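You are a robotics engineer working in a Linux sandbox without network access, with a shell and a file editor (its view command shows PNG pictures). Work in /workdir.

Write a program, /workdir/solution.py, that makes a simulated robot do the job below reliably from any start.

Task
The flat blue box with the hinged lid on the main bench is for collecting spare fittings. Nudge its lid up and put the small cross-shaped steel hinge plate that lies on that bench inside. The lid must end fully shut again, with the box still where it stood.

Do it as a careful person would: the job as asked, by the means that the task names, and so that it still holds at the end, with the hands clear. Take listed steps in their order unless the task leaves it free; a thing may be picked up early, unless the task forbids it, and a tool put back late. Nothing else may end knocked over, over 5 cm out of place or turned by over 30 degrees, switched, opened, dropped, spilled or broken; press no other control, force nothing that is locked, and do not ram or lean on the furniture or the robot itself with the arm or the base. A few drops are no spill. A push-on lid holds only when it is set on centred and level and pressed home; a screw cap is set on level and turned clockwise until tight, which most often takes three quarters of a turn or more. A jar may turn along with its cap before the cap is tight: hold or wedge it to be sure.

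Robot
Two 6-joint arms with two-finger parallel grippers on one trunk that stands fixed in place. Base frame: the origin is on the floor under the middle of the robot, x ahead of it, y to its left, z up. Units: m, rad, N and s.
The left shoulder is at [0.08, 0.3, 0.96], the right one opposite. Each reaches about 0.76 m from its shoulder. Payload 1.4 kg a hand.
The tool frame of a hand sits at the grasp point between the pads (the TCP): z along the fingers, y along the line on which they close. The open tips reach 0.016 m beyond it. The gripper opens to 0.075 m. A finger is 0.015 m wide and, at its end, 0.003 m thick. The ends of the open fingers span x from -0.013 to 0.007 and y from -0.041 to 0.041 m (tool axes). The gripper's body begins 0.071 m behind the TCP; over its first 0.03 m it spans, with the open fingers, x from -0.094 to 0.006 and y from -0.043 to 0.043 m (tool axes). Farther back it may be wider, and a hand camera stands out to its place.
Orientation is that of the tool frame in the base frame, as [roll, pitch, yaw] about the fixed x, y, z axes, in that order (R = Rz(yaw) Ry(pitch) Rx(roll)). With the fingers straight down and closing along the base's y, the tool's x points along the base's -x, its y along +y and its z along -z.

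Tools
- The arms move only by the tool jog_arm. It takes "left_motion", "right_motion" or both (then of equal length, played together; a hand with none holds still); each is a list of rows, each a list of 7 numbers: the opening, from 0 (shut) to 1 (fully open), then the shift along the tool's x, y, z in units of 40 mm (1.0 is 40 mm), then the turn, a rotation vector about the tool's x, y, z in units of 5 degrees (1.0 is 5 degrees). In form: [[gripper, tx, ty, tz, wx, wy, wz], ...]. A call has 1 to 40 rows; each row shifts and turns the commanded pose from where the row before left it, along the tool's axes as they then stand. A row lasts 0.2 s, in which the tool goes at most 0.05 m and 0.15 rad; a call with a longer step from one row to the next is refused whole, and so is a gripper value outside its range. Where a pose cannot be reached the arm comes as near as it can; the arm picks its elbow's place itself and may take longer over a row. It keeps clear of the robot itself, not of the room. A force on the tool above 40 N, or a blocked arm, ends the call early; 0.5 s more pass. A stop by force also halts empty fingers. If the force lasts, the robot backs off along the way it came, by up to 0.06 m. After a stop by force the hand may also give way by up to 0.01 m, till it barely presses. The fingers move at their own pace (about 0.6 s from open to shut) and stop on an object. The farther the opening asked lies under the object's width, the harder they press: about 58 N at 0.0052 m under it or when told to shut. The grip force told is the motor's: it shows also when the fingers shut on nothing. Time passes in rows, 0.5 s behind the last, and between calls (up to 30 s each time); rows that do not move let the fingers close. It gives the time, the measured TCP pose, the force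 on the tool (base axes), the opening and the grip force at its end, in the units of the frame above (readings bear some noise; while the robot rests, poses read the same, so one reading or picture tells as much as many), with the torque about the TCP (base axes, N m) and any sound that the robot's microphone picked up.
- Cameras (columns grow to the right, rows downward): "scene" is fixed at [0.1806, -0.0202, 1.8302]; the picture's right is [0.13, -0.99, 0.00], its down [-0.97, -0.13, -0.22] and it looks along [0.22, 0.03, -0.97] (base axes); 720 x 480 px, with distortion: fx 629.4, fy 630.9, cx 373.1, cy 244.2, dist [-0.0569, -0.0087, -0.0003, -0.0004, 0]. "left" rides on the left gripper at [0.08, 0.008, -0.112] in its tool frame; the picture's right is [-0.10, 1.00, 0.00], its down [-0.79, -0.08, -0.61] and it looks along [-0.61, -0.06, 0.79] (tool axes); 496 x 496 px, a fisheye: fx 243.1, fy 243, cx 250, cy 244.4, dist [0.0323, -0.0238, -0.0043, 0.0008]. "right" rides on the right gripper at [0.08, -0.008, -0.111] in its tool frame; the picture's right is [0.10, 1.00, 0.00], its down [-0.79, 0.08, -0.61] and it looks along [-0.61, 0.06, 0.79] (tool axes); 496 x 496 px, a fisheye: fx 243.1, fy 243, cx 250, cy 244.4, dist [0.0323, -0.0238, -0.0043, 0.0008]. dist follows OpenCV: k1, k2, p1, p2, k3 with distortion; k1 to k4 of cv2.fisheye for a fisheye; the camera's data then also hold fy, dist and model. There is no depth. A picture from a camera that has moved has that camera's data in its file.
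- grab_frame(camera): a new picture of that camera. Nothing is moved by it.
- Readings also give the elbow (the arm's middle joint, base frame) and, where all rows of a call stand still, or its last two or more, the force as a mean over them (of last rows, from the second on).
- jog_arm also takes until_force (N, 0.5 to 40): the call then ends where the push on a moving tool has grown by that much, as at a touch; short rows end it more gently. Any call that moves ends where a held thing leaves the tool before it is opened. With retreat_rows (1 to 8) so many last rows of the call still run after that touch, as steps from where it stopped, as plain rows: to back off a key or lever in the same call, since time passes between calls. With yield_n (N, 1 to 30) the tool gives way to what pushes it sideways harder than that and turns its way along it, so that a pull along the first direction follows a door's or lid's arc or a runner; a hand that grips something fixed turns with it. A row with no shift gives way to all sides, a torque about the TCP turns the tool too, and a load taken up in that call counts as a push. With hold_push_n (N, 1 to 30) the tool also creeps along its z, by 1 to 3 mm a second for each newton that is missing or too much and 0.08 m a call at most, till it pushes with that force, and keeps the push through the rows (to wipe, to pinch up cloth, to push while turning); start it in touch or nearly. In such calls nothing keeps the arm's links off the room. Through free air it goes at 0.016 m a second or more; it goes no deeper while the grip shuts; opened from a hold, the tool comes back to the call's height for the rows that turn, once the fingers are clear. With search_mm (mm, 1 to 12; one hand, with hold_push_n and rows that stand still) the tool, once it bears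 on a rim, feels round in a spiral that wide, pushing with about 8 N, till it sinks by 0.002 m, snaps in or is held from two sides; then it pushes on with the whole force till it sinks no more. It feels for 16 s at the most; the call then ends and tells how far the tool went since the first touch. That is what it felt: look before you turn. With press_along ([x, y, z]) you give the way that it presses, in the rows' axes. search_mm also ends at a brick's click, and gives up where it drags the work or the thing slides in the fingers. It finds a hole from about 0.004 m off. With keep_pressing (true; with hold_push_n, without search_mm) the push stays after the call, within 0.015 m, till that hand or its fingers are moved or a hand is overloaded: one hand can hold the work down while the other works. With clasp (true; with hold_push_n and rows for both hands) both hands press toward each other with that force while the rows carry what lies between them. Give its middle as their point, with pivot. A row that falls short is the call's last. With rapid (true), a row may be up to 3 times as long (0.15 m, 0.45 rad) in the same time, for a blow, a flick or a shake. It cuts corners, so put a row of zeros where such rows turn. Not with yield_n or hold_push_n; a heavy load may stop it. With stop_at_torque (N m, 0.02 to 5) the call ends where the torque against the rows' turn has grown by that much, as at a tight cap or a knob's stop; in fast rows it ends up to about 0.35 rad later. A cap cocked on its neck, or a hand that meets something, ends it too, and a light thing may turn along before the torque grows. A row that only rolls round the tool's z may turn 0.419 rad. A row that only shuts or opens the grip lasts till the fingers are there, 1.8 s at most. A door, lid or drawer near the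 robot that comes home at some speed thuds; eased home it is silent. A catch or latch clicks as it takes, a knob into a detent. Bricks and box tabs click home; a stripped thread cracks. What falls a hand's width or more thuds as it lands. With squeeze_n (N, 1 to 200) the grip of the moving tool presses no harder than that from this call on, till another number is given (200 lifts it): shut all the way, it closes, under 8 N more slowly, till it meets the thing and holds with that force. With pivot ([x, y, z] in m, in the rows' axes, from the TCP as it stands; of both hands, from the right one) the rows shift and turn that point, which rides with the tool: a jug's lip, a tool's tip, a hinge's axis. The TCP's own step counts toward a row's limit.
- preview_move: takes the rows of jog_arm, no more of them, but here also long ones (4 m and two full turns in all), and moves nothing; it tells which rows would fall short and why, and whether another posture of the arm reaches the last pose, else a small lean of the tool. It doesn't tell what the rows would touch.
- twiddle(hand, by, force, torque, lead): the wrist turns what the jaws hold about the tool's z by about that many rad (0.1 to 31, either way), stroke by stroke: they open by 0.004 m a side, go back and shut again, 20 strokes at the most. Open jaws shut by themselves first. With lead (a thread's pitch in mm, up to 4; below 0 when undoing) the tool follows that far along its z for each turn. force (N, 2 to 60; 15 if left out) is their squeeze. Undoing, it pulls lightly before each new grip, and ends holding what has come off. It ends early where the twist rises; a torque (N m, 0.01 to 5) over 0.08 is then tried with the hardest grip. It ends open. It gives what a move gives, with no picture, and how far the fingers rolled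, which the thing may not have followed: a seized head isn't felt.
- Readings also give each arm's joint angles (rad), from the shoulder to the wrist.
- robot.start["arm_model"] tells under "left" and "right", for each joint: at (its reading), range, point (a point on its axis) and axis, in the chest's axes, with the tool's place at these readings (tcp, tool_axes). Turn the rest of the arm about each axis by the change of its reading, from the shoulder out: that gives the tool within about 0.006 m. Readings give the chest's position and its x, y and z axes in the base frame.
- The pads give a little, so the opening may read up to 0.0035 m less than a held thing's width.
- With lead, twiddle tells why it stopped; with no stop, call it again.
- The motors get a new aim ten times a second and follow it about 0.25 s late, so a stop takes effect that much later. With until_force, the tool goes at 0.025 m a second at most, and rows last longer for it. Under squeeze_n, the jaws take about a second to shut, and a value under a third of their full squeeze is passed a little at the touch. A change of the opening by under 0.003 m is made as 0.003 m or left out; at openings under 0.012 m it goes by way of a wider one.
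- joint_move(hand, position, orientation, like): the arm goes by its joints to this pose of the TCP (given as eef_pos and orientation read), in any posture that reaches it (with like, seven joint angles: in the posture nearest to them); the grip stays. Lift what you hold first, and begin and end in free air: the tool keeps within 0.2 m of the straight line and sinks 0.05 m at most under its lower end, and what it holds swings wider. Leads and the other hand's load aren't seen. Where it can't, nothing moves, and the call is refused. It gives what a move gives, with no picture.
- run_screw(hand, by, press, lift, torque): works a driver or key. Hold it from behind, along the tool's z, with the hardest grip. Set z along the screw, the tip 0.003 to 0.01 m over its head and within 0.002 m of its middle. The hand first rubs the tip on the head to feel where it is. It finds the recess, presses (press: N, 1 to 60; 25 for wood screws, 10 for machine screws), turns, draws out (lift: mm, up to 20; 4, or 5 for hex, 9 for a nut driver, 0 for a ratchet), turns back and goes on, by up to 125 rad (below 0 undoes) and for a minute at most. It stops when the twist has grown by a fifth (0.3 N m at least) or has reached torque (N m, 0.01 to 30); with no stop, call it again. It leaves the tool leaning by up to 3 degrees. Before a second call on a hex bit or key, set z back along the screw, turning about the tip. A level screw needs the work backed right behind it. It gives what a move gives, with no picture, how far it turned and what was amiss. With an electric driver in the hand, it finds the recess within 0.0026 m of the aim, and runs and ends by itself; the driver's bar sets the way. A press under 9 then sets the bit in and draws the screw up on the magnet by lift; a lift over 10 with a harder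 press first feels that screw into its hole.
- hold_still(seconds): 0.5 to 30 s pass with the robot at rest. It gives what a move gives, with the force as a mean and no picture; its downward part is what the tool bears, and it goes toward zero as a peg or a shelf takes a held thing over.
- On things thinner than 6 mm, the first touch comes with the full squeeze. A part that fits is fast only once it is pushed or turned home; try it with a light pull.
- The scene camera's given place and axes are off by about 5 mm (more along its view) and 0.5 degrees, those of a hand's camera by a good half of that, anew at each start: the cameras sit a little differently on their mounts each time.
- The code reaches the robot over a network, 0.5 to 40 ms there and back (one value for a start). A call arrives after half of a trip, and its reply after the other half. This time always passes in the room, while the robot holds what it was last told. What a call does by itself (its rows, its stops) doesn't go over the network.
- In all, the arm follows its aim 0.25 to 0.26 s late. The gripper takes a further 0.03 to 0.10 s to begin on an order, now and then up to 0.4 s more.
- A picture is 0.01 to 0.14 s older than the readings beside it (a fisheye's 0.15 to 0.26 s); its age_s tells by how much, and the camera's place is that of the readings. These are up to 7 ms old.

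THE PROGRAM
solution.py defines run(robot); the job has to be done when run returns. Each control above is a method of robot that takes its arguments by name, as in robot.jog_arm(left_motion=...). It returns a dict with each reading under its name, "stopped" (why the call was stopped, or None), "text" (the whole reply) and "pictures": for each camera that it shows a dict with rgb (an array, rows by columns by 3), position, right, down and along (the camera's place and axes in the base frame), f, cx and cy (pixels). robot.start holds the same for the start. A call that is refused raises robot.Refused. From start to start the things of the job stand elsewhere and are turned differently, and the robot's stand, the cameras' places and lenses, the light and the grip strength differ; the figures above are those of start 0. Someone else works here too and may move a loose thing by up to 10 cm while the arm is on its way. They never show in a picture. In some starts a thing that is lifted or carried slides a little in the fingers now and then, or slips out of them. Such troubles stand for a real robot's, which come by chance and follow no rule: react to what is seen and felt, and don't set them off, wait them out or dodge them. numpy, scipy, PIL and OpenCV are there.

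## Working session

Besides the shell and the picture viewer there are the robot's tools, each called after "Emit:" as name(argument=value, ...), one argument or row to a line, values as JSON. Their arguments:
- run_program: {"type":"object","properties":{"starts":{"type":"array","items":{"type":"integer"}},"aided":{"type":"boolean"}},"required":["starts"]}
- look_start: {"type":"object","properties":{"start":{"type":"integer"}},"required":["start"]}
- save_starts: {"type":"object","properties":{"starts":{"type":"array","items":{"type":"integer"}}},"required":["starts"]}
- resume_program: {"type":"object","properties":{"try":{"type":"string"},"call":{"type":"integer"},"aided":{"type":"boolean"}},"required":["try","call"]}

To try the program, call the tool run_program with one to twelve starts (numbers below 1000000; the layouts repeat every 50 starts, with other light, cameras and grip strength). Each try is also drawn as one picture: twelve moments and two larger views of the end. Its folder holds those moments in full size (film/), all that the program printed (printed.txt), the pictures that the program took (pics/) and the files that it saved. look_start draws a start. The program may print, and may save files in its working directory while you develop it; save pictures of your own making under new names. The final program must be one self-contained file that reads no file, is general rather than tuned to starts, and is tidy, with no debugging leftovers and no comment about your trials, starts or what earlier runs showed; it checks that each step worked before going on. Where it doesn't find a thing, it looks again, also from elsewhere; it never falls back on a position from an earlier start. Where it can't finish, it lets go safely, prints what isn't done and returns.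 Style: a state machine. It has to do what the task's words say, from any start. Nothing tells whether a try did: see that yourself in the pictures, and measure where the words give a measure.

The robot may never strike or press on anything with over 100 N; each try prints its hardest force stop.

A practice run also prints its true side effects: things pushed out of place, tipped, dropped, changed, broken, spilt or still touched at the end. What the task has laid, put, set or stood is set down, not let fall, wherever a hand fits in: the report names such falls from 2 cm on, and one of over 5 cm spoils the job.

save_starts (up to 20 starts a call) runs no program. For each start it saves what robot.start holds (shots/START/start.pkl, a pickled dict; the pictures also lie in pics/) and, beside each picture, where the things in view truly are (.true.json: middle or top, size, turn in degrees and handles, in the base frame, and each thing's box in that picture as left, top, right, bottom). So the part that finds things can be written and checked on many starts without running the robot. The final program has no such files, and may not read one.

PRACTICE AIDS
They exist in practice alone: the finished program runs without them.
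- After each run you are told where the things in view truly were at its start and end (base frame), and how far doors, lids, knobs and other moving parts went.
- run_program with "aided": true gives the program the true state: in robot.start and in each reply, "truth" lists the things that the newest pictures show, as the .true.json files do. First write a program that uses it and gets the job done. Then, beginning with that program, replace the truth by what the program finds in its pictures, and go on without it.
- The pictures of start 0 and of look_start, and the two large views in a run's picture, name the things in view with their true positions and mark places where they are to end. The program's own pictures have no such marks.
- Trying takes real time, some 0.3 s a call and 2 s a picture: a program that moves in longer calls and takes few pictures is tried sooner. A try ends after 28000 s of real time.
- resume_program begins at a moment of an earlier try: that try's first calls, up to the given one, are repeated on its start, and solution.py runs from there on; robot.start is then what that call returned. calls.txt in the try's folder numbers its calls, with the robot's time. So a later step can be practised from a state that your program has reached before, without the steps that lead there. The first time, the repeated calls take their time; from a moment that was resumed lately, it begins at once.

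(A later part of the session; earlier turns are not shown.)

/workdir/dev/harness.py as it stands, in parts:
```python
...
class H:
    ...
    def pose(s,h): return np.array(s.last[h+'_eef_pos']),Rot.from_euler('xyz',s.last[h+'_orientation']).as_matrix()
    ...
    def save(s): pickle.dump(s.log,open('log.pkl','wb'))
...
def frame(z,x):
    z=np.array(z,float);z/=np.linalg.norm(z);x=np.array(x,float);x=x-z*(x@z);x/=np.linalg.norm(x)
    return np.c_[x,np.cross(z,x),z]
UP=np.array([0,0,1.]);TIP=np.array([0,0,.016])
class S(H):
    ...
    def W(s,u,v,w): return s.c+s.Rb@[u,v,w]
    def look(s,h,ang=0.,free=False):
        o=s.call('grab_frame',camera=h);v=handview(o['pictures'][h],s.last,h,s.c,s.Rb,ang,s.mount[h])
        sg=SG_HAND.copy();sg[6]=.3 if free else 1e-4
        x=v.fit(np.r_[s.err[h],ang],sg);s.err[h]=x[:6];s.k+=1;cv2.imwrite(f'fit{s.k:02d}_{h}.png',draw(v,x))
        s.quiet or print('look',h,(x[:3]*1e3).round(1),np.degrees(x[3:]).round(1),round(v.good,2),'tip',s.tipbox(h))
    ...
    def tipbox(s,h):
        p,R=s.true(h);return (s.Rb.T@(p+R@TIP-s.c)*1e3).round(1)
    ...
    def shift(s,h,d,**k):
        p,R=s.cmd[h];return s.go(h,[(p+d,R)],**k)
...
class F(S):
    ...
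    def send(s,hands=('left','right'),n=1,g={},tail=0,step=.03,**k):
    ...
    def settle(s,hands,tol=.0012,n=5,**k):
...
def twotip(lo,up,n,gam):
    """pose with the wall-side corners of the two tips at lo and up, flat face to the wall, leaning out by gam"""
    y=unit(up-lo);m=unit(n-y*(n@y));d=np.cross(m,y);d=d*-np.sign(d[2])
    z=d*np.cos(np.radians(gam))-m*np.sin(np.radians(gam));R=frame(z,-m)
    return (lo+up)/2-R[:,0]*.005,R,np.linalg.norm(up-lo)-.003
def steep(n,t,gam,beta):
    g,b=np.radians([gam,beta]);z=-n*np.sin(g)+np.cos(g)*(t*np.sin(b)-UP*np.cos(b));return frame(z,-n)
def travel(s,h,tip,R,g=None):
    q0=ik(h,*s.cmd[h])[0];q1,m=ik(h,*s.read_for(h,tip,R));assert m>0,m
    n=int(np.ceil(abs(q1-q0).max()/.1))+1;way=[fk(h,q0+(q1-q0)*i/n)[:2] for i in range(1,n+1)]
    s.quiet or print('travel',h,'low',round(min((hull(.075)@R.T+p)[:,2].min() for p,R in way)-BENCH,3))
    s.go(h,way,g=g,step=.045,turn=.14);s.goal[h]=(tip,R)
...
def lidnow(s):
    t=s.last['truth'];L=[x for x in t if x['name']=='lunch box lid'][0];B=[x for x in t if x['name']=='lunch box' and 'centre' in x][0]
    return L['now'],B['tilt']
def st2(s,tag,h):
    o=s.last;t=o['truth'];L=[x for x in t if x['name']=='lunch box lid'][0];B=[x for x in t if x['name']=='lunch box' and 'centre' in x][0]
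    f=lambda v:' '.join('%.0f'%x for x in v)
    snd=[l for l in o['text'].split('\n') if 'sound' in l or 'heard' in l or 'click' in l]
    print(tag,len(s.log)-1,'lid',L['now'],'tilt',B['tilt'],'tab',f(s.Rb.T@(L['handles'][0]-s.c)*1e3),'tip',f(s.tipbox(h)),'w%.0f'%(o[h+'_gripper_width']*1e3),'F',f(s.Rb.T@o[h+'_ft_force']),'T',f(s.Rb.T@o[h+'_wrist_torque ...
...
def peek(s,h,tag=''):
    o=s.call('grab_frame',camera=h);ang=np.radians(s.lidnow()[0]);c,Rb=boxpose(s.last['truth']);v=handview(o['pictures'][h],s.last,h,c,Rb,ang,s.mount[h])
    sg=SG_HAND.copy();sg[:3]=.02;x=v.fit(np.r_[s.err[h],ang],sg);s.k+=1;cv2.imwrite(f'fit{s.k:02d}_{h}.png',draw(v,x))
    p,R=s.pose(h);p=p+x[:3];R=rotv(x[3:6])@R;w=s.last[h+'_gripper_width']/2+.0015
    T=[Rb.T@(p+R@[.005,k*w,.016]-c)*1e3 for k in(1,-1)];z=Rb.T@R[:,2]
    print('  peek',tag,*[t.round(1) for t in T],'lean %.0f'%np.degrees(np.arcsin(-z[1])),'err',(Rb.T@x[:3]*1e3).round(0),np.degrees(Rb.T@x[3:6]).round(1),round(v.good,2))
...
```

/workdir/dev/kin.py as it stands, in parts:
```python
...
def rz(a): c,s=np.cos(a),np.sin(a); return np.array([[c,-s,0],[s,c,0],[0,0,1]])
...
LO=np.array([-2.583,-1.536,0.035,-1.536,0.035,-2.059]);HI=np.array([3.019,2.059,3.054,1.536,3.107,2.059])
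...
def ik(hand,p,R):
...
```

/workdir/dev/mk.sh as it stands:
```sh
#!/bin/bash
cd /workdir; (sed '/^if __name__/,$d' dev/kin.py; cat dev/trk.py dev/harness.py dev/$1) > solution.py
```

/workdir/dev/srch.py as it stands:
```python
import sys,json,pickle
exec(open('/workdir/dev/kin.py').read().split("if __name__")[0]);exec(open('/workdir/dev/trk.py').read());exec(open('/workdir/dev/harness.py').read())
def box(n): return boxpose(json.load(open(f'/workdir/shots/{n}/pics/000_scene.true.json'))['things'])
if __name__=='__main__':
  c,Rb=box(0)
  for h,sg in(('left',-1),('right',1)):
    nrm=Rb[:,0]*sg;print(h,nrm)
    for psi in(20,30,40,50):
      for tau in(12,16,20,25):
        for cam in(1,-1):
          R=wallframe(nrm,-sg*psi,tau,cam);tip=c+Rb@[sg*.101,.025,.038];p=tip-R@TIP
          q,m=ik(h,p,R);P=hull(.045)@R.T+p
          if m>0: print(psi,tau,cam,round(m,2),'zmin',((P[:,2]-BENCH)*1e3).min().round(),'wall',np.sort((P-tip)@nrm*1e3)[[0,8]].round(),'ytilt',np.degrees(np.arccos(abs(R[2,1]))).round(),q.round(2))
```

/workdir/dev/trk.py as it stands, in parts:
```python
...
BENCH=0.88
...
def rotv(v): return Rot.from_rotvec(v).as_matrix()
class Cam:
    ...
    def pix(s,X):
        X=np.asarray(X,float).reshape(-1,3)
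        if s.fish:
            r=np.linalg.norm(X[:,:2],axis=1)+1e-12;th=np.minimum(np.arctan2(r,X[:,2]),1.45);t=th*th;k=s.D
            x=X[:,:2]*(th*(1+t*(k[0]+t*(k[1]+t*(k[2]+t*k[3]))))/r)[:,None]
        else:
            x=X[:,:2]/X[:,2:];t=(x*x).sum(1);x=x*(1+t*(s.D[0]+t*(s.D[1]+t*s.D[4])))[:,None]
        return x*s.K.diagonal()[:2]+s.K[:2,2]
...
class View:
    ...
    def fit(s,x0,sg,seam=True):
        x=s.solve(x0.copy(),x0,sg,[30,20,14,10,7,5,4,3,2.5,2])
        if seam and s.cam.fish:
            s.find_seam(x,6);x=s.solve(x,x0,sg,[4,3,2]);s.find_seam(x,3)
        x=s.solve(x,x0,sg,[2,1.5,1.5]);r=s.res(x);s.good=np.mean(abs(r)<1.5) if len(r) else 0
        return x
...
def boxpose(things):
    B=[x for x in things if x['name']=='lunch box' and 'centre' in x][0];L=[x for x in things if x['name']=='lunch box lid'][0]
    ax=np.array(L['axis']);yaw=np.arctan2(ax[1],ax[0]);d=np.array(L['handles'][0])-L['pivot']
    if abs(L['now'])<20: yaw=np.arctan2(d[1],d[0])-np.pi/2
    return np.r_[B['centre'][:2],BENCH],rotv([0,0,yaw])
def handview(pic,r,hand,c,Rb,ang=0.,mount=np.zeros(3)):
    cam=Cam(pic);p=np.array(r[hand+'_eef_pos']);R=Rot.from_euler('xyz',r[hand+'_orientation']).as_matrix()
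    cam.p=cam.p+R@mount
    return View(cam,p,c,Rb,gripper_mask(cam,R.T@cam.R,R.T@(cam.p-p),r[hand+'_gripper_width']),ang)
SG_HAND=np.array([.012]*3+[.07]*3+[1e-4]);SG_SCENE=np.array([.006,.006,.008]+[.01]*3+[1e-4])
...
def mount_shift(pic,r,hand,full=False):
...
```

```bash
cd /workdir; cat > dev/e30.py <<'E'
def run(robot):
    h=F(robot);n=h.Rb[:,1];u=h.Rb[:,0];L,Rt='left','right'
    for a in(L,Rt):
        if h.mount[a] is None: h.mount[a]=np.zeros(3)
    try:
        for a in(L,Rt): h.shift(a,UP*.11)
        lo=h.W(-.056,.0685,.052);up=h.W(0.008,.0675,.034)
        A,RA,d=twotip(lo,up,n,GAM);mid=(lo+up)/2
        t=np.radians(38);RB=frame(n*np.cos(t)-UP*np.sin(t),-UP);E=h.W(-.025,-.069,.055);B=E+RB[:,0]*.005
        for a,t,R,g in((Rt,B-n*.02,RB,.8),(L,A+n*.02,RA,d/.075)):
            h.travel(a,t+UP*.07,R,g);h.goal[a]=(t+UP*.035,R);h.send([a]);h.look(a);h.goal[a]=(t,R);h.settle([a],tol=.003)
        h.look(L);h.goal={L:(A+n*.004,RA),Rt:(B-n*.004,RB)};h.settle([L,Rt])
        def load(N,ang=0.,M=0.):
            T=rotv(-n*np.radians(ang));h.goal[L]=(mid+T@(A-mid),T@RA);h.goal[Rt]=(B,RB)
            f=-n*N;h.wr[L]=np.r_[f,np.cross(mid-A,f)-n*M];h.wr[Rt]=np.r_[(n-.3*UP)*N,0,0,0]
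        def lag(): return np.linalg.norm(h.cmd[L][0]-h.pose(L)[0])
        for N in(4,10,16): load(N);o=h.send(n=2)
        h.st2('press',L);h.peek(L)
        for ang in(8,16,20):
            load(N,ang);o=h.send([L],n=2);h.st2('twist %d'%ang,L)
        h.peek(L)
        for N,M in((20,.2),(24,.4),(27,.6),(28,.8),(28,1.),(28,1.2)):
            if h.lidnow()[0]>2 or h.lidnow()[1]>=5 or o['stopped']: break
            load(N,ang,M);o=h.send(n=2);h.st2('pry %d %.1f lag %.3f'%(N,M,lag()),L)
        h.peek(L)
        for k in(.7,.4,.1,0): load(N*k,ang,M*k);h.send(n=2)
        h.goal={L:(A+n*.03,RA),Rt:(B-n*.03,RB)};h.send(n=3)
    finally: h.save()
GAM=42
E
dev/mk.sh e30.py; python dev/dry.py 38 | cut -c1-120
```

```text
Traceback (most recent call last):
  File "/workdir/dev/dry.py", line 30, in <module>
    g['run'](Fake())
    ~~~~~~~~^^^^^^^^
  File "/workdir/solution.py", line 384, in run
    h.travel(a,t+UP*.07,R,g);h.goal[a]=(t+UP*.035,R);h.send([a]);h.look(a);h.goal[a]=(t,R);h.settle([a],tol=.003)
    ~~~~~~~~^^^^^^^^^^^^^^^^
  File "/workdir/solution.py", line 348, in travel
    q0=ik(h,*s.cmd[h])[0];q1,m=ik(h,*s.read_for(h,tip,R));assert m>0,m
                                                                 ^^^
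AssertionError: -0.19822393903731222
```

```bash
cd /workdir/dev; cat > g6.py <<'E'
from srch import *
c,Rb=box(38);u,n=Rb[:,0],Rb[:,1];W=lambda *p:c+Rb@p
for su in(-1,1):
 for gam in(30,42,50):
  for fl in(0,1):
    out=[]
    for dw in(-.018,-.009,0,.008,.016):
      A,R,d=twotip(W(su*.056,.0685,.043-dw/2),W(-su*.008,.068,.043+dw/2),n,gam)
      if fl: R=R@rz(np.pi)
      out.append(round(min(ik('left',A+dd-R@TIP,R)[1] for dd in(0,n*.02+UP*.04,n*.02)),2))
    print(su,gam,fl,out)
E
python g6.py
```

```text
-1 30 0 [np.float64(-0.18), np.float64(-0.36), np.float64(-0.16), np.float64(0.1), np.float64(0.31)]
-1 30 1 [np.float64(-0.25), np.float64(-0.12), np.float64(-0.21), np.float64(0.1), np.float64(0.33)]
-1 42 0 [np.float64(-0.14), np.float64(-0.37), np.float64(-0.21), np.float64(0.03), np.float64(0.22)]
-1 42 1 [np.float64(-0.23), np.float64(-0.11), np.float64(-0.28), np.float64(0.03), np.float64(0.25)]
-1 50 0 [np.float64(-0.12), np.float64(-0.44), np.float64(-0.28), np.float64(-0.06), np.float64(0.12)]
-1 50 1 [np.float64(-0.22), np.float64(-0.11), np.float64(-0.38), np.float64(-0.06), np.float64(0.15)]
1 30 0 [np.float64(0.23), np.float64(-0.02), np.float64(-0.15), np.float64(-0.26), np.float64(-0.36)]
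1 30 1 [np.float64(0.26), np.float64(-0.02), np.float64(-0.17), np.float64(-0.31), np.float64(-0.43)]
1 42 0 [np.float64(0.11), np.float64(-0.05), np.float64(-0.15), np.float64(-0.25), np.float64(-0.33)]
1 42 1 [np.float64(0.18), np.float64(-0.03), np.float64(-0.18), np.float64(-0.3), np.float64(-0.41)]
1 50 0 [np.float64(-0.05), np.float64(-0.07), np.float64(-0.16), np.float64(-0.24), np.float64(-0.31)]
1 50 1 [np.float64(0.08), np.float64(-0.08), np.float64(-0.19), np.float64(-0.3), np.float64(-0.4)]
```

```bash
cd /workdir; cat > dev/e31.py <<'E'
def run(robot):
    h=F(robot);n=h.Rb[:,1];u=h.Rb[:,0];L,Rt='left','right'
    for a in(L,Rt):
        if h.mount[a] is None: h.mount[a]=np.zeros(3)
    def tab(): return [x for x in h.last['truth'] if x['name']=='lunch box lid'][0]['handles'][0][2]*1e3-930
    def slide(tag,d,k,span,signs=(1,-1),st=.006):
        for sg in signs:
            t0=h.tipbox(L);out=[]
            for i in range(k):
                h.shift(L,h.Rb@d*sg*st);Fb=h.Rb.T@h.last['left_ft_force'];x=(h.tipbox(L)-t0)@d
                out.append('%.0f:%.1f/%.0f'%(x,Fb@d,Fb[1])+('(%.1f,%.0f)'%(h.lidnow()[0],tab()) if h.lidnow()[0]>0.05 or tab()>1.5 else ''))
                if abs(x)>span or h.last['stopped'] or tab()>8: break
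            print(tag,sg,' '.join(out));h.peek(L)
    def squeeze(A,R,uu,g,at,Ns):
        t=np.radians(38);RB=frame(n*np.cos(t)-UP*np.sin(t),-UP);E=h.W(uu,-.069,.055);B=E+RB[:,0]*.005
        for a,t,Rr,gg in((Rt,B-n*.02,RB,.8),(L,A+n*.02,R,g)):
            h.travel(a,t+UP*.06,Rr,gg);h.goal[a]=(t+UP*.03,Rr);h.send([a]);h.look(a);h.goal[a]=(t,Rr);h.settle([a],tol=.002)
        h.goal={L:(A+n*.004,R),Rt:(B-n*.004,RB)};h.settle([L,Rt],tol=.002);h.goal={L:(A,R),Rt:(B,RB)}
        for N in Ns:
            f=-n*N-UP*.05*N;h.wr[L]=np.r_[f,np.cross(at-A,f)];h.wr[Rt]=np.r_[(n-.3*UP)*N,0,0,0];h.send(n=2)
        h.st2('load',L);h.peek(L);return B,RB
    try:
        for a in(L,Rt): h.shift(a,UP*.11)
        R=steep(n,u,35,25);at=h.W(-.056,.0685,.055);A=at-R[:,0]*.005;B,RB=squeeze(A,R,-.045,0,at,(5,12,20))
        slide('seam down',-UP,14,30,(1,))
        h.wr={a:np.zeros(6) for a in(L,Rt)};h.send(n=4);h.goal={L:(A+n*.03+UP*.05,R),Rt:(B-n*.03,RB)};h.send(n=4)
        h.c,h.Rb=boxpose(h.last['truth']);n=h.Rb[:,1];u=h.Rb[:,0]
        th,ta=np.radians([40,33]);y=-u*np.cos(th)-n*np.sin(th);z=np.cos(ta)*(-n*np.cos(th)+u*np.sin(th))-UP*np.sin(ta);R=frame(z,-UP)
        at=h.W(-.068,.0675,.036);A=at+y*.0375+R[:,0]*.005;squeeze(A,R,-.05,1,at,(5,12))
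        slide('pad',-UP,12,18,(1,),.008)
        h.wr={a:np.zeros(6) for a in(L,Rt)};h.send(n=4)
    finally: h.save()
E
dev/mk.sh e31.py; python dev/dry.py 38 | cut -c1-120
```

```text
load 12 lid -0.0 tilt 0 tab -0 72 50 tip -87 -2 72 w0 F 0 1 1 T 0 0 -1 
seam down 1 6:-0.7/1 12:-0.7/1 18:-0.7/1 24:-0.7/1 30:-0.7/1 36:-0.7/1
load 29 lid -0.0 tilt 0 tab -0 72 50 tip -126 -8 41 w75 F 0 1 1 T 0 0 -1 
pad 1 8:-0.7/1 16:-0.7/1 24:-0.7/1
```

Emit:
run_program(
  starts=[38],
  aided=true,
)

```text
start 38: the program ran to its end; ended at 64 s after 72 calls; force stops 0; side effects: lunch box was pushed out of place; picture: runs/052_start38/film.png
truly, at the start (base frame, m): hinge plate middle [0.505, 0.274, 0.884], turned -70.0 degrees; lunch box top [0.479, 0.034, 0.884], turned 161.0 degrees; round knob middle [0.535, -0.238, 0.892], turned 90.0 degrees; lunch box middle [0.479, 0.034, 0.901], turned 161.0 degrees; lunch box lid middle [0.48, 0.037, 0.947], turned to -0.0 degrees (shut 0.0, open 105.0); filled trim board middle [0.7, -0.35, 0.889], turned -88.0 degrees; freshly glued block middle [0.41, 0.69, 0.905], turned -88.0 degrees; freshly glued block middle [0.47, 0.69, 0.905], turned -90.0 degrees; dark pine sample middle [0.575, 0.64, 0.89], turned -87.0 degrees; middle runner screw middle [0.74, 0.35, 0.91], slid to 0.0 (shut 0.0, open 0.014); right runner screw middle [0.74, 0.24, 0.896], slid to 0.014 (shut 0.0, open 0.014); mitred return piece middle [0.67, -0.55, 0.889], turned -90.0 degrees
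truly, at the end (base frame, m): lunch box middle [0.503, 0.061, 0.902], turned -159.0 degrees; lunch box lid middle [0.502, 0.064, 0.947], turned to -0.0 degrees (shut 0.0, open 105.0); round knob middle [0.535, -0.238, 0.892], turned 90.0 degrees; marked drawer front middle [0.74, -0.03, 0.901], turned -90.0 degrees; right runner screw middle [0.74, 0.24, 0.896], slid to 0.014 (shut 0.0, open 0.014); middle runner screw middle [0.74, 0.35, 0.91], slid to 0.0 (shut 0.0, open 0.014); filled trim board middle [0.7, -0.35, 0.889], turned -88.0 degrees
truly, parts that move: lunch box lid turns from 0 (shut) to 105 (open) degrees: -0 at the start, -0 to 0.1 on the way, -0 at the end; middle runner screw slides from 0 (shut) to 14 (open) mm: 0 at the start, 0 to 0 on the way, 0 at the end; right runner screw slides from 0 (shut) to 14 (open) mm: 14 at the start, 14 to 14 on the way, 14 at the end; left runner screw slides from 0 (shut) to 14 (open) mm: 0 at the start, 0 to 0 on the way, 0 at the end
load 24 lid -0.0 tilt 0 tab 0 71 51 tip -52 63 56 w0 F 1 21 3 T 2 0 1 
  peek  [-53.2  68.6  51.4] [-50.5  68.6  52.6] lean 35 err [ 9. 14. -7.] [-1.4  7.4  3.1] 0.98
seam down 1 -0:-3.2/20 3:-5.2/20 8:-4.0/16 9:-7.1/18 9:-8.2/18 10:-9.2/19 10:-10.2/19 11:-11.4/20 11:-12.5/21 12:-14.0/22(0.1,1) 12:-14.7/22(0.1,1) 13:-15.6/23(0.1,1) 13:-15.5/24(0.1,1) 14:-16.9/23(0.1,1)
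  peek  [-35.6  70.6  43.7] [-33.2  70.8  45.4] lean 43 err [11. 16. -1.] [-1.6  7.5  2.1] 0.91
load 62 lid -0.0 tilt 1 tab -38 84 50 tip -126 12 23 w75 F -3 4 1 T 2 -1 3 
  peek  [-62.2  73.9  15.2] [-139.7   71.2   23. ] lean 59 err [ 15.   7. -12.] [2.1 5.5 5.7] 0.93
stop 70 stopped in row 1 (right hand): the held thing left the tool; the commanded pose is now the
pad 1 6:-1.7/5 12:-1.6/4 12:-4.9/4 13:-6.6/5 14:-8.7/6 14:-13.5/5 12:-1.4/1
  peek  [-83.2  65.2   0.6] [-158.1   83.6   12.2] lean 61 err [  7.   0. -13.] [3.7 6.5 3.1] 0.56
```

```bash
cd /workdir; ls runs/052_start38/ runs/052_start38/pics | tr '\n' ' '; python - <<'E'
import cv2,glob
fs=sorted(glob.glob('/workdir/runs/052_start38/pics/*_left.png'));print(fs)
import numpy as np
ims=[cv2.resize(cv2.imread(f)[170:370,150:350],None,fx=3.5,fy=3.5,interpolation=cv2.INTER_CUBIC) for f in fs[2:4]]
cv2.imwrite('dev/m0.png',np.hstack(ims))
E
```

```text
runs/052_start38/: calls.txt film film.png fit01_right.png fit02_left.png fit03_left.png fit04_left.png fit05_right.png fit06_left.png fit07_left.png fit08_left.png log.pkl pics printed.txt solution.py  runs/052_start38/pics: 000_left.json 000_left.png 000_right.json 000_right.png 000_scene.json 000_scene.png 006_right.json 006_right.png 015_left.json 015_left.png 028_left.json 028_left.png 045_left.json 045_left.png 051_right.json 051_right.png 058_left.json 058_left.png 072_left.json 072_left.png 081_left.json 081_left.png ['/workdir/runs/052_start38/pics/000_left.png', '/workdir/runs/052_start38/pics/015_left.png', '/workdir/runs/052_start38/pics/028_left.png', '/workdir/runs/052_start38/pics/045_left.png', '/workdir/runs/052_start38/pics/058_left.png', '/workdir/runs/052_start38/pics/072_left.png', '/workdir/runs/052_start38/pics/081_left.png']
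```

View /workdir/dev/m0.png

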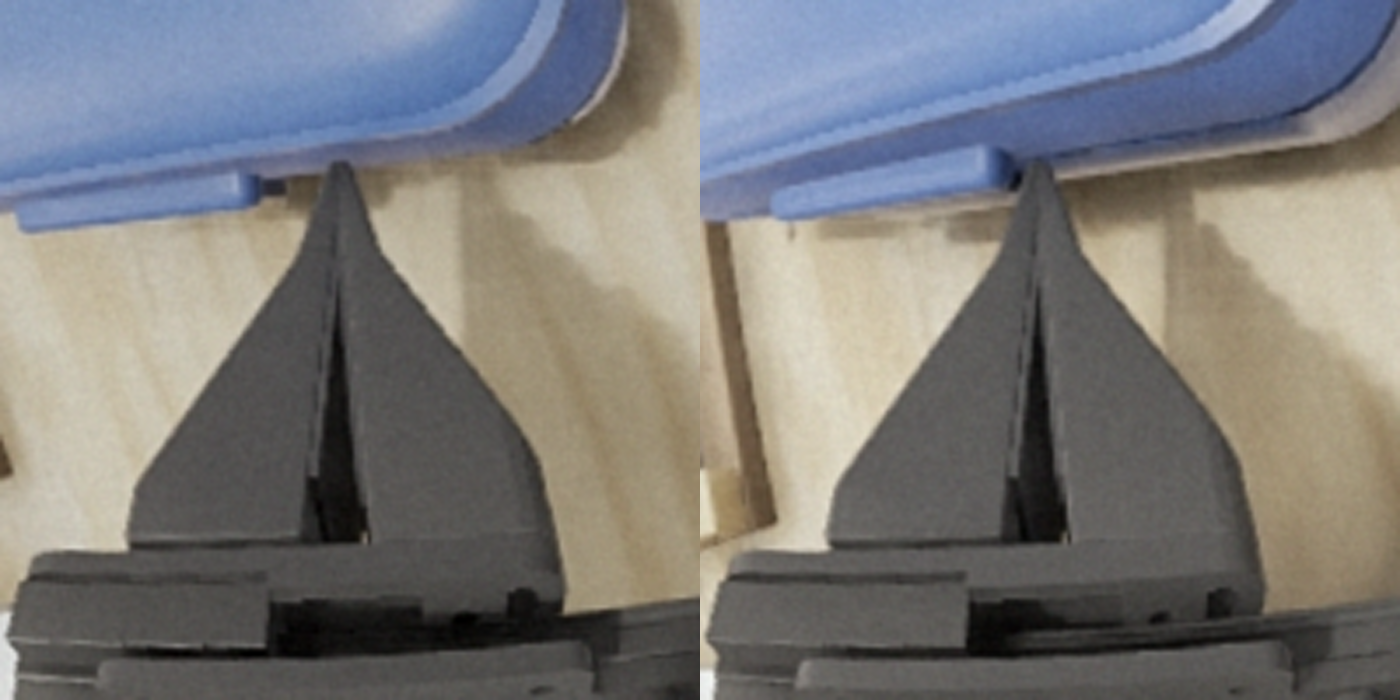

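```bash
cd /workdir; python - <<'E'
import cv2,glob,numpy as np,sys,json
sys.path.insert(0,'dev');from srch import *
fs=['runs/051_start38/pics/'+f for f in sorted(__import__('os').listdir('runs/051_start38/pics')) if f.endswith('left.png')]
print(fs)
ims=[cv2.resize(cv2.imread(f)[130:330,100:400],None,fx=2.5,fy=2.5,interpolation=cv2.INTER_CUBIC) for f in (fs[1],fs[2],fs[-4],fs[-3])]
cv2.imwrite('dev/m0.png',np.vstack([np.hstack(ims[:2]),np.hstack(ims[2:])]))
E
```

```text
['runs/051_start38/pics/000_left.png', 'runs/051_start38/pics/012_left.png', 'runs/051_start38/pics/022_left.png', 'runs/051_start38/pics/032_left.png', 'runs/051_start38/pics/034_left.png', 'runs/051_start38/pics/048_left.png', 'runs/051_start38/pics/058_left.png', 'runs/051_start38/pics/066_left.png', 'runs/051_start38/pics/074_left.png']
```

View /workdir/dev/m0.png

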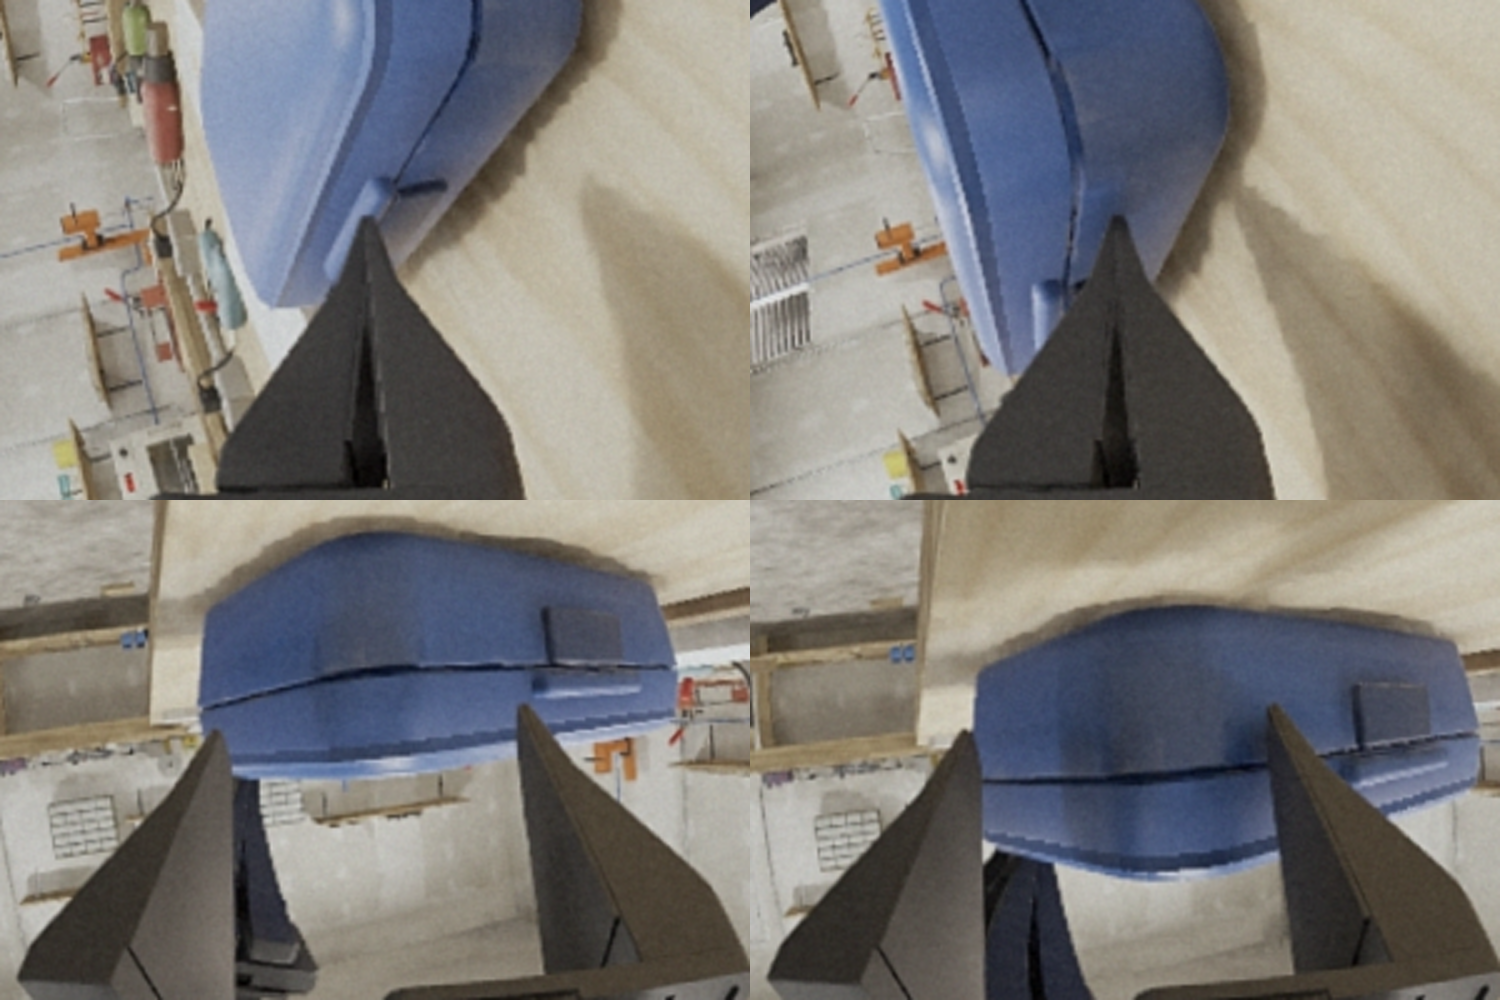

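```bash
cd /workdir; python - <<'E'
import glob,pickle,re,os
for d in sorted(glob.glob('runs/0*')):
    try: log=pickle.load(open(d+'/log.pkl','rb'))
    except: continue
    out=[]
    for i,(nm,a,o) in enumerate(log):
        if nm=='grab_frame' and o.get('truth'):
            L=[x for x in o['truth'] if x['name']=='lunch box lid']
            if L and L[0]['now']>2: out.append((i,a['camera'][0],L[0]['now']))
    if out: print(d,out)
E
```

```text
runs/023_start38 [(48, 'l', 3.1), (50, 'l', 4.4), (51, 's', 4.4)]
runs/027_start38 [(7, 'l', 6.9), (11, 'l', 2.6), (14, 'l', 2.6), (15, 's', 2.6)]
runs/029_start38 [(5, 'l', 2.6)]
runs/030_start38 [(53, 'l', 2.6)]
runs/033_start38 [(28, 'l', 2.8), (39, 'l', 2.6)]
runs/033_start88 [(31, 'l', 3.3), (44, 'l', 2.6)]
```

```bash
cd /workdir; ls runs/027_start38/pics runs/023_start38/pics runs/029_start38/pics runs/030_start38/pics| grep -v json | tr '\n' ' '; python - <<'E'
import glob,pickle,cv2,numpy as np
ims=[]
for d,i in(('023',50),('027',7),('027',14),('029',5),('030',53),('033',28)):
    log=pickle.load(open(f'runs/{d}_start38/log.pkl','rb'));im=log[i][2]['pictures']['left']['rgb'][...,::-1]
    ims.append(cv2.resize(im[80:330,100:400],None,fx=1.7,fy=1.7,interpolation=cv2.INTER_CUBIC))
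cv2.imwrite('dev/m0.png',np.vstack([np.hstack(ims[:3]),np.hstack(ims[3:])]))
E
```

```text
runs/023_start38/pics: 000_left.png 000_right.png 000_scene.png 006_right.png 009_right.png 013_left.png 020_left.png 027_left.png 028_right.png 038_left.png 039_right.png 041_left.png 043_left.png 045_left.png 047_left.png 049_left.png 052_left.png 054_left.png 056_left.png 057_scene.png  runs/027_start38/pics: 064_left.png 068_left.png 072_left.png 073_scene.png  runs/029_start38/pics: 079_left.png  runs/030_start38/pics: 000_left.png 000_right.png 000_scene.png 006_right.png 012_left.png 022_left.png 023_right.png 061_left.png 
```

View /workdir/dev/m0.png

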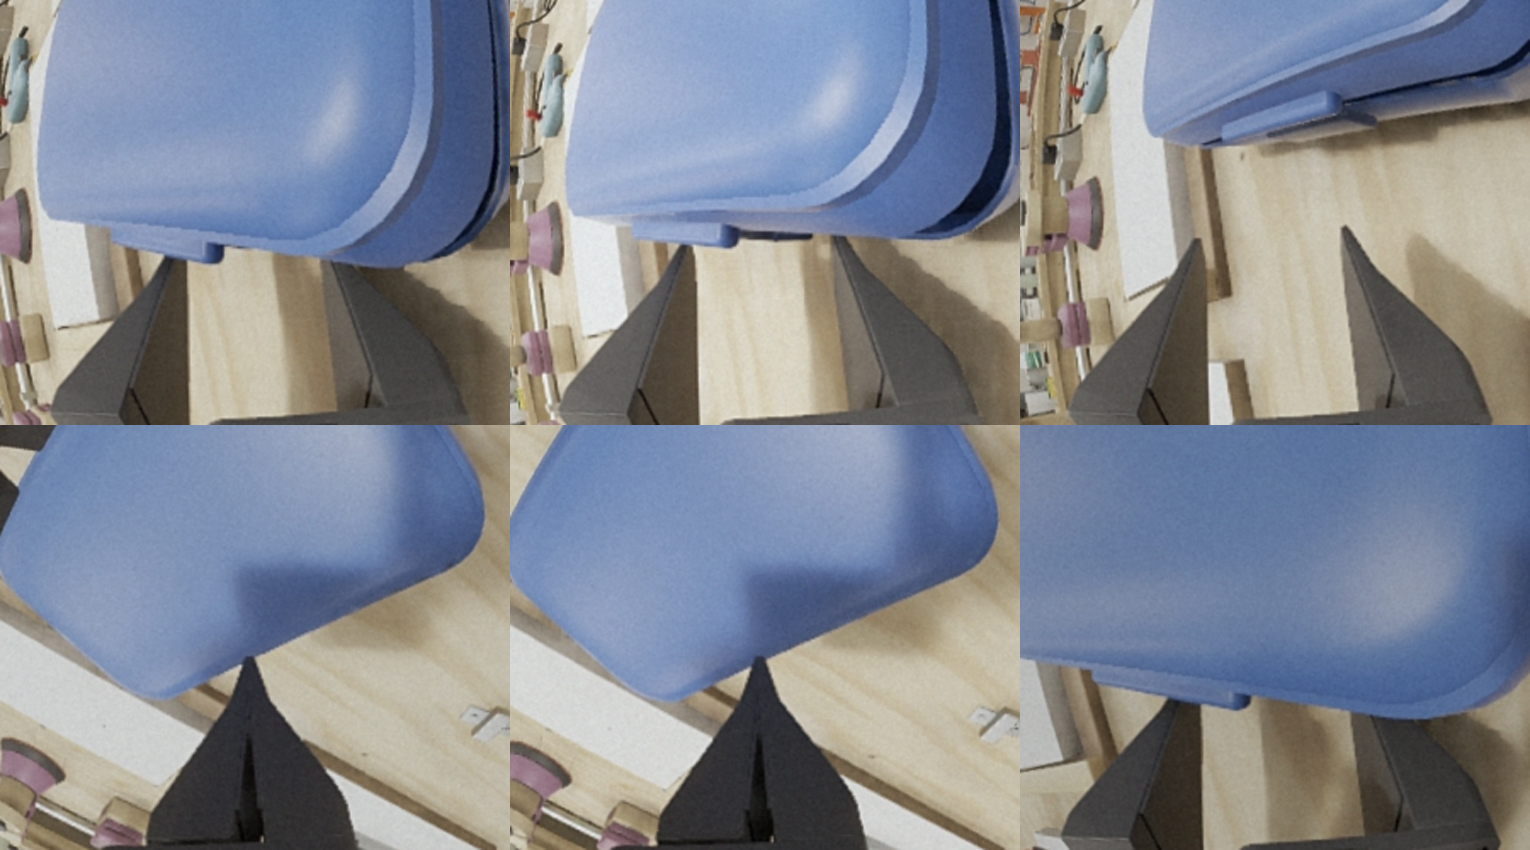

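```bash
cd /workdir/dev; cat > rect.py <<'E'
from srch import *
def fitted(run,i,h='left'):
    log=pickle.load(open(f'../runs/{run}/log.pkl','rb'));last=[o for nm,a,o in log[:i] if 'left_eef_pos' in o][-1];c,Rb=boxpose(last['truth']);ang=np.radians([x for x in last['truth'] if x['name']=='lunch box lid'][0]['now'])
    st=log[0][2];m=mount_shift(st['pictures'][h],st,h) if st['time_s']==0 else None
    v=handview(log[i][2]['pictures'][h],last,h,c,Rb,ang,np.zeros(3) if m is None else m);sg=SG_HAND.copy();sg[:3]=.02;x=v.fit(np.r_[np.zeros(6),ang],sg);return v,x
if __name__=='__main__':
    log=pickle.load(open('../runs/051_start38/log.pkl','rb'));idx=[i for i,(nm,a,o) in enumerate(log) if nm=='grab_frame' and a['camera']=='left'];print(idx)
    out=[]
    for i in(idx[0],idx[4],idx[5]):
        v,x=fitted('051_start38',i);R,t=v.pose(x);print(v.good,(R.T@-t*1e3).round())
        for vv in(.0675,.0705):
            U,Wz=np.meshgrid(np.arange(-.06,.06,.0002),np.arange(.07,.005,-.0002));P=v.cam.pix(np.c_[U.ravel(),np.full(U.size,vv),Wz.ravel()]@R.T+t).reshape(*U.shape,2).astype(np.float32)
            im=cv2.remap(v.cam.rgb[...,::-1].copy(),P[...,0],P[...,1],cv2.INTER_CUBIC);im=np.clip(im*1.5,0,255).astype(np.uint8)
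            for k in range(0,600,50): cv2.line(im,(k,0),(k,8),(0,0,255))
            for k in range(0,325,50): cv2.line(im,(0,k),(8,k),(0,0,255))
            out.append(im)
    cv2.imwrite('m0.png',np.vstack([np.hstack(out[i:i+2]) for i in(0,2,4)]))
E
python rect.py
```

```text
[10, 19, 28, 30, 42, 51, 58, 65]
0.8888888888888888 [-182.  141.  127.]
0.9519650655021834 [-198.  190.   57.]
0.8728070175438597 [-189.  173.   34.]
```

View /workdir/dev/m0.png

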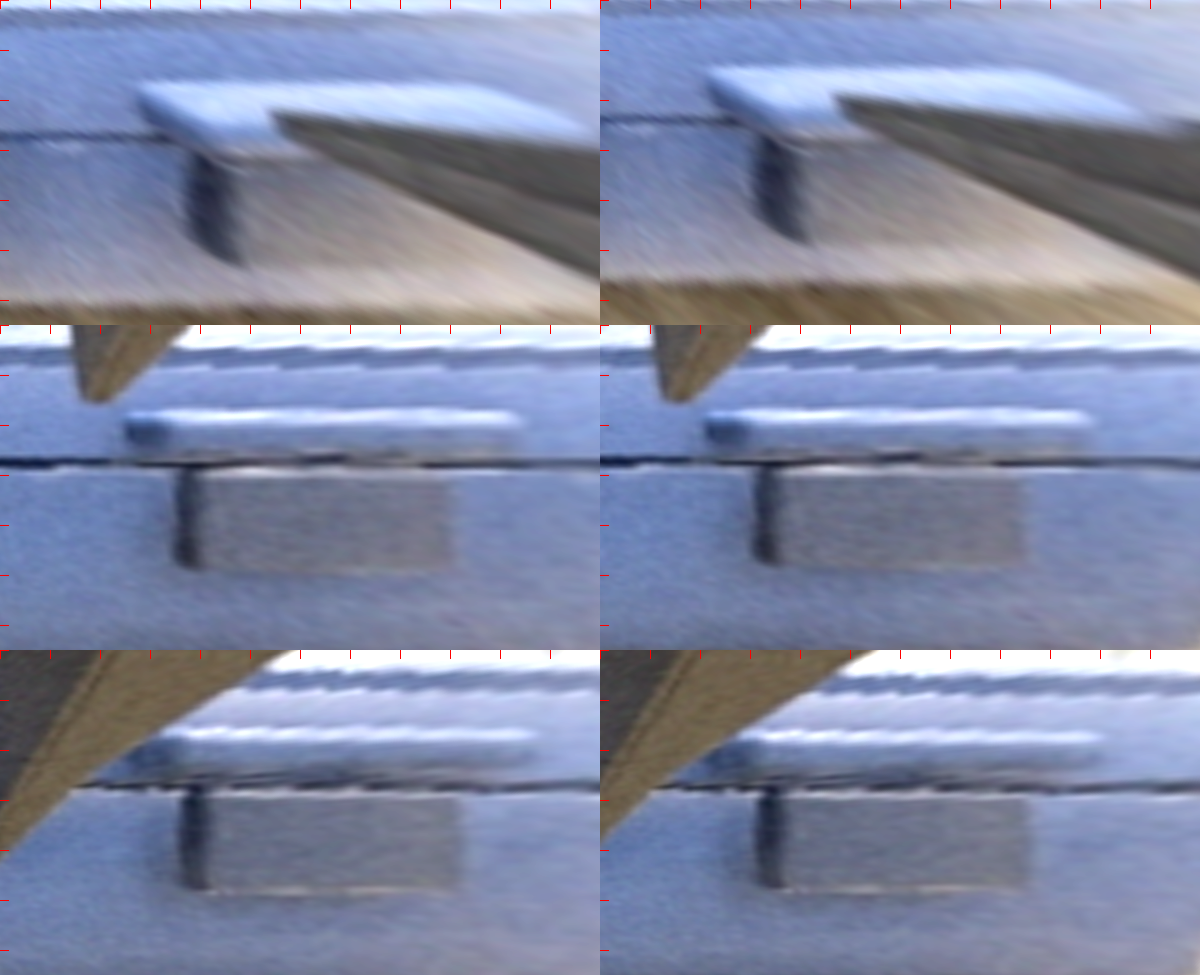

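```bash
cd /workdir/dev; cat > g7.py <<'E'
from srch import *
def marg(cx,cy,ang,gams,hand='left'):
    n=np.array([np.cos(np.radians(ang)),np.sin(np.radians(ang)),0]);u=np.cross(n,UP);A=np.array([cx,cy,BENCH+.028])+n*.069
    ms=[]
    for g in gams:
        R=steep(n,u,g,0)
        for d in(0,n*.015+UP*.03):
            q,m=ik(hand,A+d-R@TIP,R);ms.append((m,-1 if q is None else int(np.argmin(np.minimum(q-LO,HI-q)))))
    return min(ms)
for cx in(.42,.46,.50,.54):
  for cy in(-.05,.05,.15,.25):
    print(cx,cy,' '.join('%3d:%5.2f(%d)'%(a,*marg(cx,cy,a,(15,35))) for a in(40,55,70,85,100,115)))
E
python g7.py
```

```text
0.42 -0.05  40:-0.42(-1)  55:-0.12(-1)  70: 0.10(3)  85: 0.09(5) 100:-0.23(5) 115:-0.58(5)
0.42 0.05  40:-0.31(-1)  55:-0.20(3)  70: 0.10(3)  85: 0.33(5) 100: 0.03(5) 115:-0.31(5)
0.42 0.15  40:-0.28(-1)  55:-0.31(3)  70:-0.08(3)  85: 0.23(3) 100: 0.33(5) 115: 0.02(5)
0.42 0.25  40:-0.33(-1)  55:-0.27(3)  70:-0.35(3)  85:-0.01(3) 100: 0.24(3) 115: 0.36(5)
0.46 -0.05  40:-0.60(-1)  55:-0.30(-1)  70:-0.05(3)  85: 0.13(5) 100:-0.18(5) 115:-0.52(5)
0.46 0.05  40:-0.50(-1)  55:-0.23(-1)  70:-0.10(3)  85: 0.24(3) 100: 0.05(5) 115:-0.27(5)
0.46 0.15  40:-0.47(-1)  55:-0.25(-1)  70:-0.34(3)  85: 0.14(3) 100: 0.33(5) 115: 0.02(5)
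0.46 0.25  40:-0.52(-1)  55:-0.34(-1)  70:-0.24(3)  85:-0.13(3) 100: 0.20(3) 115: 0.32(5)
0.5 -0.05  40:-0.79(-1)  55:-0.49(-1)  70:-0.20(-1)  85:-0.01(3) 100:-0.14(5) 115:-0.47(5)
0.5 0.05  40:-0.69(-1)  55:-0.42(-1)  70:-0.12(-1)  85: 0.09(3) 100: 0.08(5) 115:-0.24(5)
0.5 0.15  40:-0.66(-1)  55:-0.44(-1)  70:-0.22(3)  85:-0.00(3) 100: 0.28(3) 115: 0.02(5)
0.5 0.25  40:-0.71(-1)  55:-0.53(-1)  70:-0.30(-1)  85:-0.16(3) 100: 0.13(3) 115: 0.29(5)
0.54 -0.05  40:-0.97(-1)  55:-0.68(-1)  70:-0.38(-1)  85:-0.15(-1) 100:-0.11(5) 115:-0.43(5)
0.54 0.05  40:-0.88(-1)  55:-0.62(-1)  70:-0.31(-1)  85:-0.08(3) 100: 0.10(5) 115:-0.22(5)
0.54 0.15  40:-0.86(-1)  55:-0.63(-1)  70:-0.36(-1)  85:-0.11(3) 100: 0.16(3) 115: 0.02(5)
0.54 0.25  40:-0.90(-1)  55:-0.71(-1)  70:-0.48(-1)  85:-0.20(-1) 100: 0.00(3) 115: 0.27(5)
```

```bash
cd /workdir/dev; cat > g8.py <<'E'
from srch import *
for s in range(50):
    c,Rb=box(s);u,n=Rb[:,0],Rb[:,1];A=c+Rb@[0,.069,.028]
    for hand in('left','right'):
      o=[]
      for b in(0,8,16):
        ms=[ik(hand,A+d-(R:=steep(n,u*np.sign(u[0]),g,b))@TIP,R)[1] for g in(18,35) for d in(0,n*.015+UP*.03)];o.append(round(float(min(ms)),2))
      if max(o)>0: print(s,hand,c[:2],round(np.degrees(np.arctan2(n[1],n[0]))),o)
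E
python g8.py
```

```text
3 right [ 0.535 -0.026] -99 [0.08, 0.07, 0.07]
8 left [ 0.527 -0.055] 78 [-0.19, -0.04, 0.32]
11 right [ 0.526 -0.052] 137 [-0.04, 0.21, 0.47]
12 right [ 0.443 -0.252] -130 [0.04, 0.02, 0.0]
13 right [ 0.467 -0.135] 156 [0.06, 0.05, 0.04]
21 left [0.518 0.007] 91 [0.16, 0.18, 0.18]
24 left [ 0.445 -0.125] -179 [0.01, 0.0, 0.0]
27 left [0.498 0.038] 76 [-0.2, 0.22, 0.47]
28 right [ 0.436 -0.163] 128 [0.23, 0.41, 0.59]
30 right [ 0.527 -0.262] -111 [0.25, 0.39, 0.39]
32 right [0.53  0.032] 148 [-0.18, -0.02, 0.37]
38 left [0.479 0.034] 71 [-0.28, 0.14, 0.4]
41 right [ 0.515 -0.1  ] 138 [0.15, 0.4, 0.4]
47 left [ 0.525 -0.006] -144 [-0.14, 0.02, 0.43]
```

```bash
cd /workdir; cat > dev/e32.py <<'E'
def run(robot):
    h=F(robot);n=h.Rb[:,1];u=h.Rb[:,0];L,Rt='left','right'
    if h.mount[L] is None: h.mount[L]=np.zeros(3)
    try:
        h.shift(L,UP*.11);G=h.W(0,.0658,.027)
        def pose(g,out=0.):
            R=steep(n,u,g,12);return G+n*out-R[:,0]*.005,R
        A,R=pose(36,.02);h.travel(L,A+UP*.05,R,1);h.goal[L]=(A+UP*.025,R);h.send([L]);h.look(L);h.goal[L]=(A,R);h.settle([L],tol=.002);h.look(L)
        h.goal[L]=pose(36,.006);h.settle([L]);h.goal[L]=pose(36,-.004);h.settle([L],tol=.002);h.st2('touch',L);h.peek(L)
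        h.send([L],g={L:0},tail=5);h.st2('shut',L);print(h.last['left_grasp_force']);h.peek(L)
        if h.last['left_gripper_width']<.04: return
        for g in range(32,-6,-4):
            h.goal[L]=pose(g,-.004);h.wr[L]=np.r_[-UP*min(8,36-g),0,0,0];o=h.send([L]);h.st2('lever %d'%g,L)
            if h.lidnow()[0]>2 or h.lidnow()[1]>5 or o['stopped']: break
        h.peek(L);h.wr[L]=np.zeros(6);h.goal[L]=pose(25,-.004);h.send([L],n=3);h.send([L],g={L:1},tail=4);h.goal[L]=pose(25,.03);h.send([L],n=3);h.st2('end',L)
    finally: h.save()
E
dev/mk.sh e32.py; python dev/dry.py 38 | cut -c1-120
```

```text
touch 6 lid -0.0 tilt 0 tab -0 72 50 tip 1 66 24 w75 F 0 1 1 T 0 0 -1 
shut 7 lid -0.0 tilt 0 tab -0 72 50 tip 1 66 24 w0 F 0 1 1 T 0 0 -1 
0.1
```

Emit:
run_program(
  starts=[38],
  aided=true,
)

```text
start 38: the program ran to its end; ended at 17 s after 20 calls; force stops 0; side effects: lunch box is still touched; picture: runs/053_start38/film.png
truly, at the start (base frame, m): hinge plate middle [0.505, 0.274, 0.884], turned -70.0 degrees; lunch box top [0.479, 0.034, 0.884], turned 161.0 degrees; round knob middle [0.535, -0.238, 0.892], turned 90.0 degrees; lunch box middle [0.479, 0.034, 0.901], turned 161.0 degrees; lunch box lid middle [0.48, 0.037, 0.947], turned to -0.0 degrees (shut 0.0, open 105.0); filled trim board middle [0.7, -0.35, 0.889], turned -88.0 degrees; freshly glued block middle [0.41, 0.69, 0.905], turned -88.0 degrees; freshly glued block middle [0.47, 0.69, 0.905], turned -90.0 degrees; dark pine sample middle [0.575, 0.64, 0.89], turned -87.0 degrees; middle runner screw middle [0.74, 0.35, 0.91], slid to 0.0 (shut 0.0, open 0.014); right runner screw middle [0.74, 0.24, 0.896], slid to 0.014 (shut 0.0, open 0.014); mitred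 return piece middle [0.67, -0.55, 0.889], turned -90.0 degrees
truly, at the end (base frame, m): hinge plate middle [0.505, 0.274, 0.884], turned -70.0 degrees; lunch box top [0.477, 0.028, 0.884], turned 160.0 degrees; lunch box lid middle [0.477, 0.03, 0.947], turned to -0.0 degrees (shut 0.0, open 105.0); lunch box middle [0.477, 0.028, 0.902], turned 160.0 degrees; round knob middle [0.535, -0.238, 0.892], turned 90.0 degrees; right runner screw middle [0.74, 0.24, 0.896], slid to 0.014 (shut 0.0, open 0.014); marked drawer front middle [0.74, -0.03, 0.901], turned -90.0 degrees; middle runner screw middle [0.74, 0.35, 0.91], slid to 0.0 (shut 0.0, open 0.014); filled trim board middle [0.7, -0.35, 0.889], turned -88.0 degrees; left runner screw middle [0.74, 0.46, 0.91], slid to 0.0 (shut 0.0, open 0.014); mitred return piece middle [0.67, -0.55, 0.889], turned -90.0 degrees
truly, parts that move: lunch box lid turns from 0 (shut) to 105 (open) degrees: -0 at the start, -0 to -0 on the way, -0 at the end; middle runner screw slides from 0 (shut) to 14 (open) mm: 0 at the start, 0 to 0 on the way, 0 at the end; right runner screw slides from 0 (shut) to 14 (open) mm: 14 at the start, 14 to 14 on the way, 14 at the end; left runner screw slides from 0 (shut) to 14 (open) mm: 0 at the start, 0 to 0 on the way, 0 at the end
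touch 17 lid 0.0 tilt 0 tab 2 66 51 tip 0 66 25 w75 F 1 0 -2 T -0 -0 1 
  peek  [-40.8  67.2  18.7] [35.4 69.7 35.3] lean 36 err [ 5.  6. -6.] [-1.9  7.4  2.6] 0.87
shut 19 lid -0.0 tilt 0 tab 1 65 51 tip 1 65 26 w0 F -0 -0 -2 T -1 -0 -0 
43.9
  peek  [-2.9 68.2 28.2] [ 0.  68.3 28.9] lean 36 err [ 5.  7. -6.] [-1.8  7.3  2.9] 0.9
```

```bash
cd /workdir; ls runs/053_start38/pics runs/053_start38/film | tr '\n' ' '; python - <<'E'
import cv2,glob,numpy as np
fs=sorted(glob.glob('runs/053_start38/pics/*_left.png'))
ims=[cv2.resize(cv2.imread(f)[170:330,150:350],None,fx=3.5,fy=3.5,interpolation=cv2.INTER_CUBIC) for f in fs[-2:]]
cv2.imwrite('dev/m0.png',np.hstack(ims))
E
```

```text
runs/053_start38/film: 00_0s.png 01_0s.png 02_5s.png 03_5s.png 04_5s.png 05_11s.png 06_11s.png 07_17s.png 08_17s.png 09_17s.png 10_17s.png 11_17s.png  runs/053_start38/pics: 000_left.json 000_left.png 000_right.json 000_right.png 000_scene.json 000_scene.png 005_left.json 005_left.png 008_left.json 008_left.png 020_left.json 020_left.png 023_left.json 023_left.png 
```

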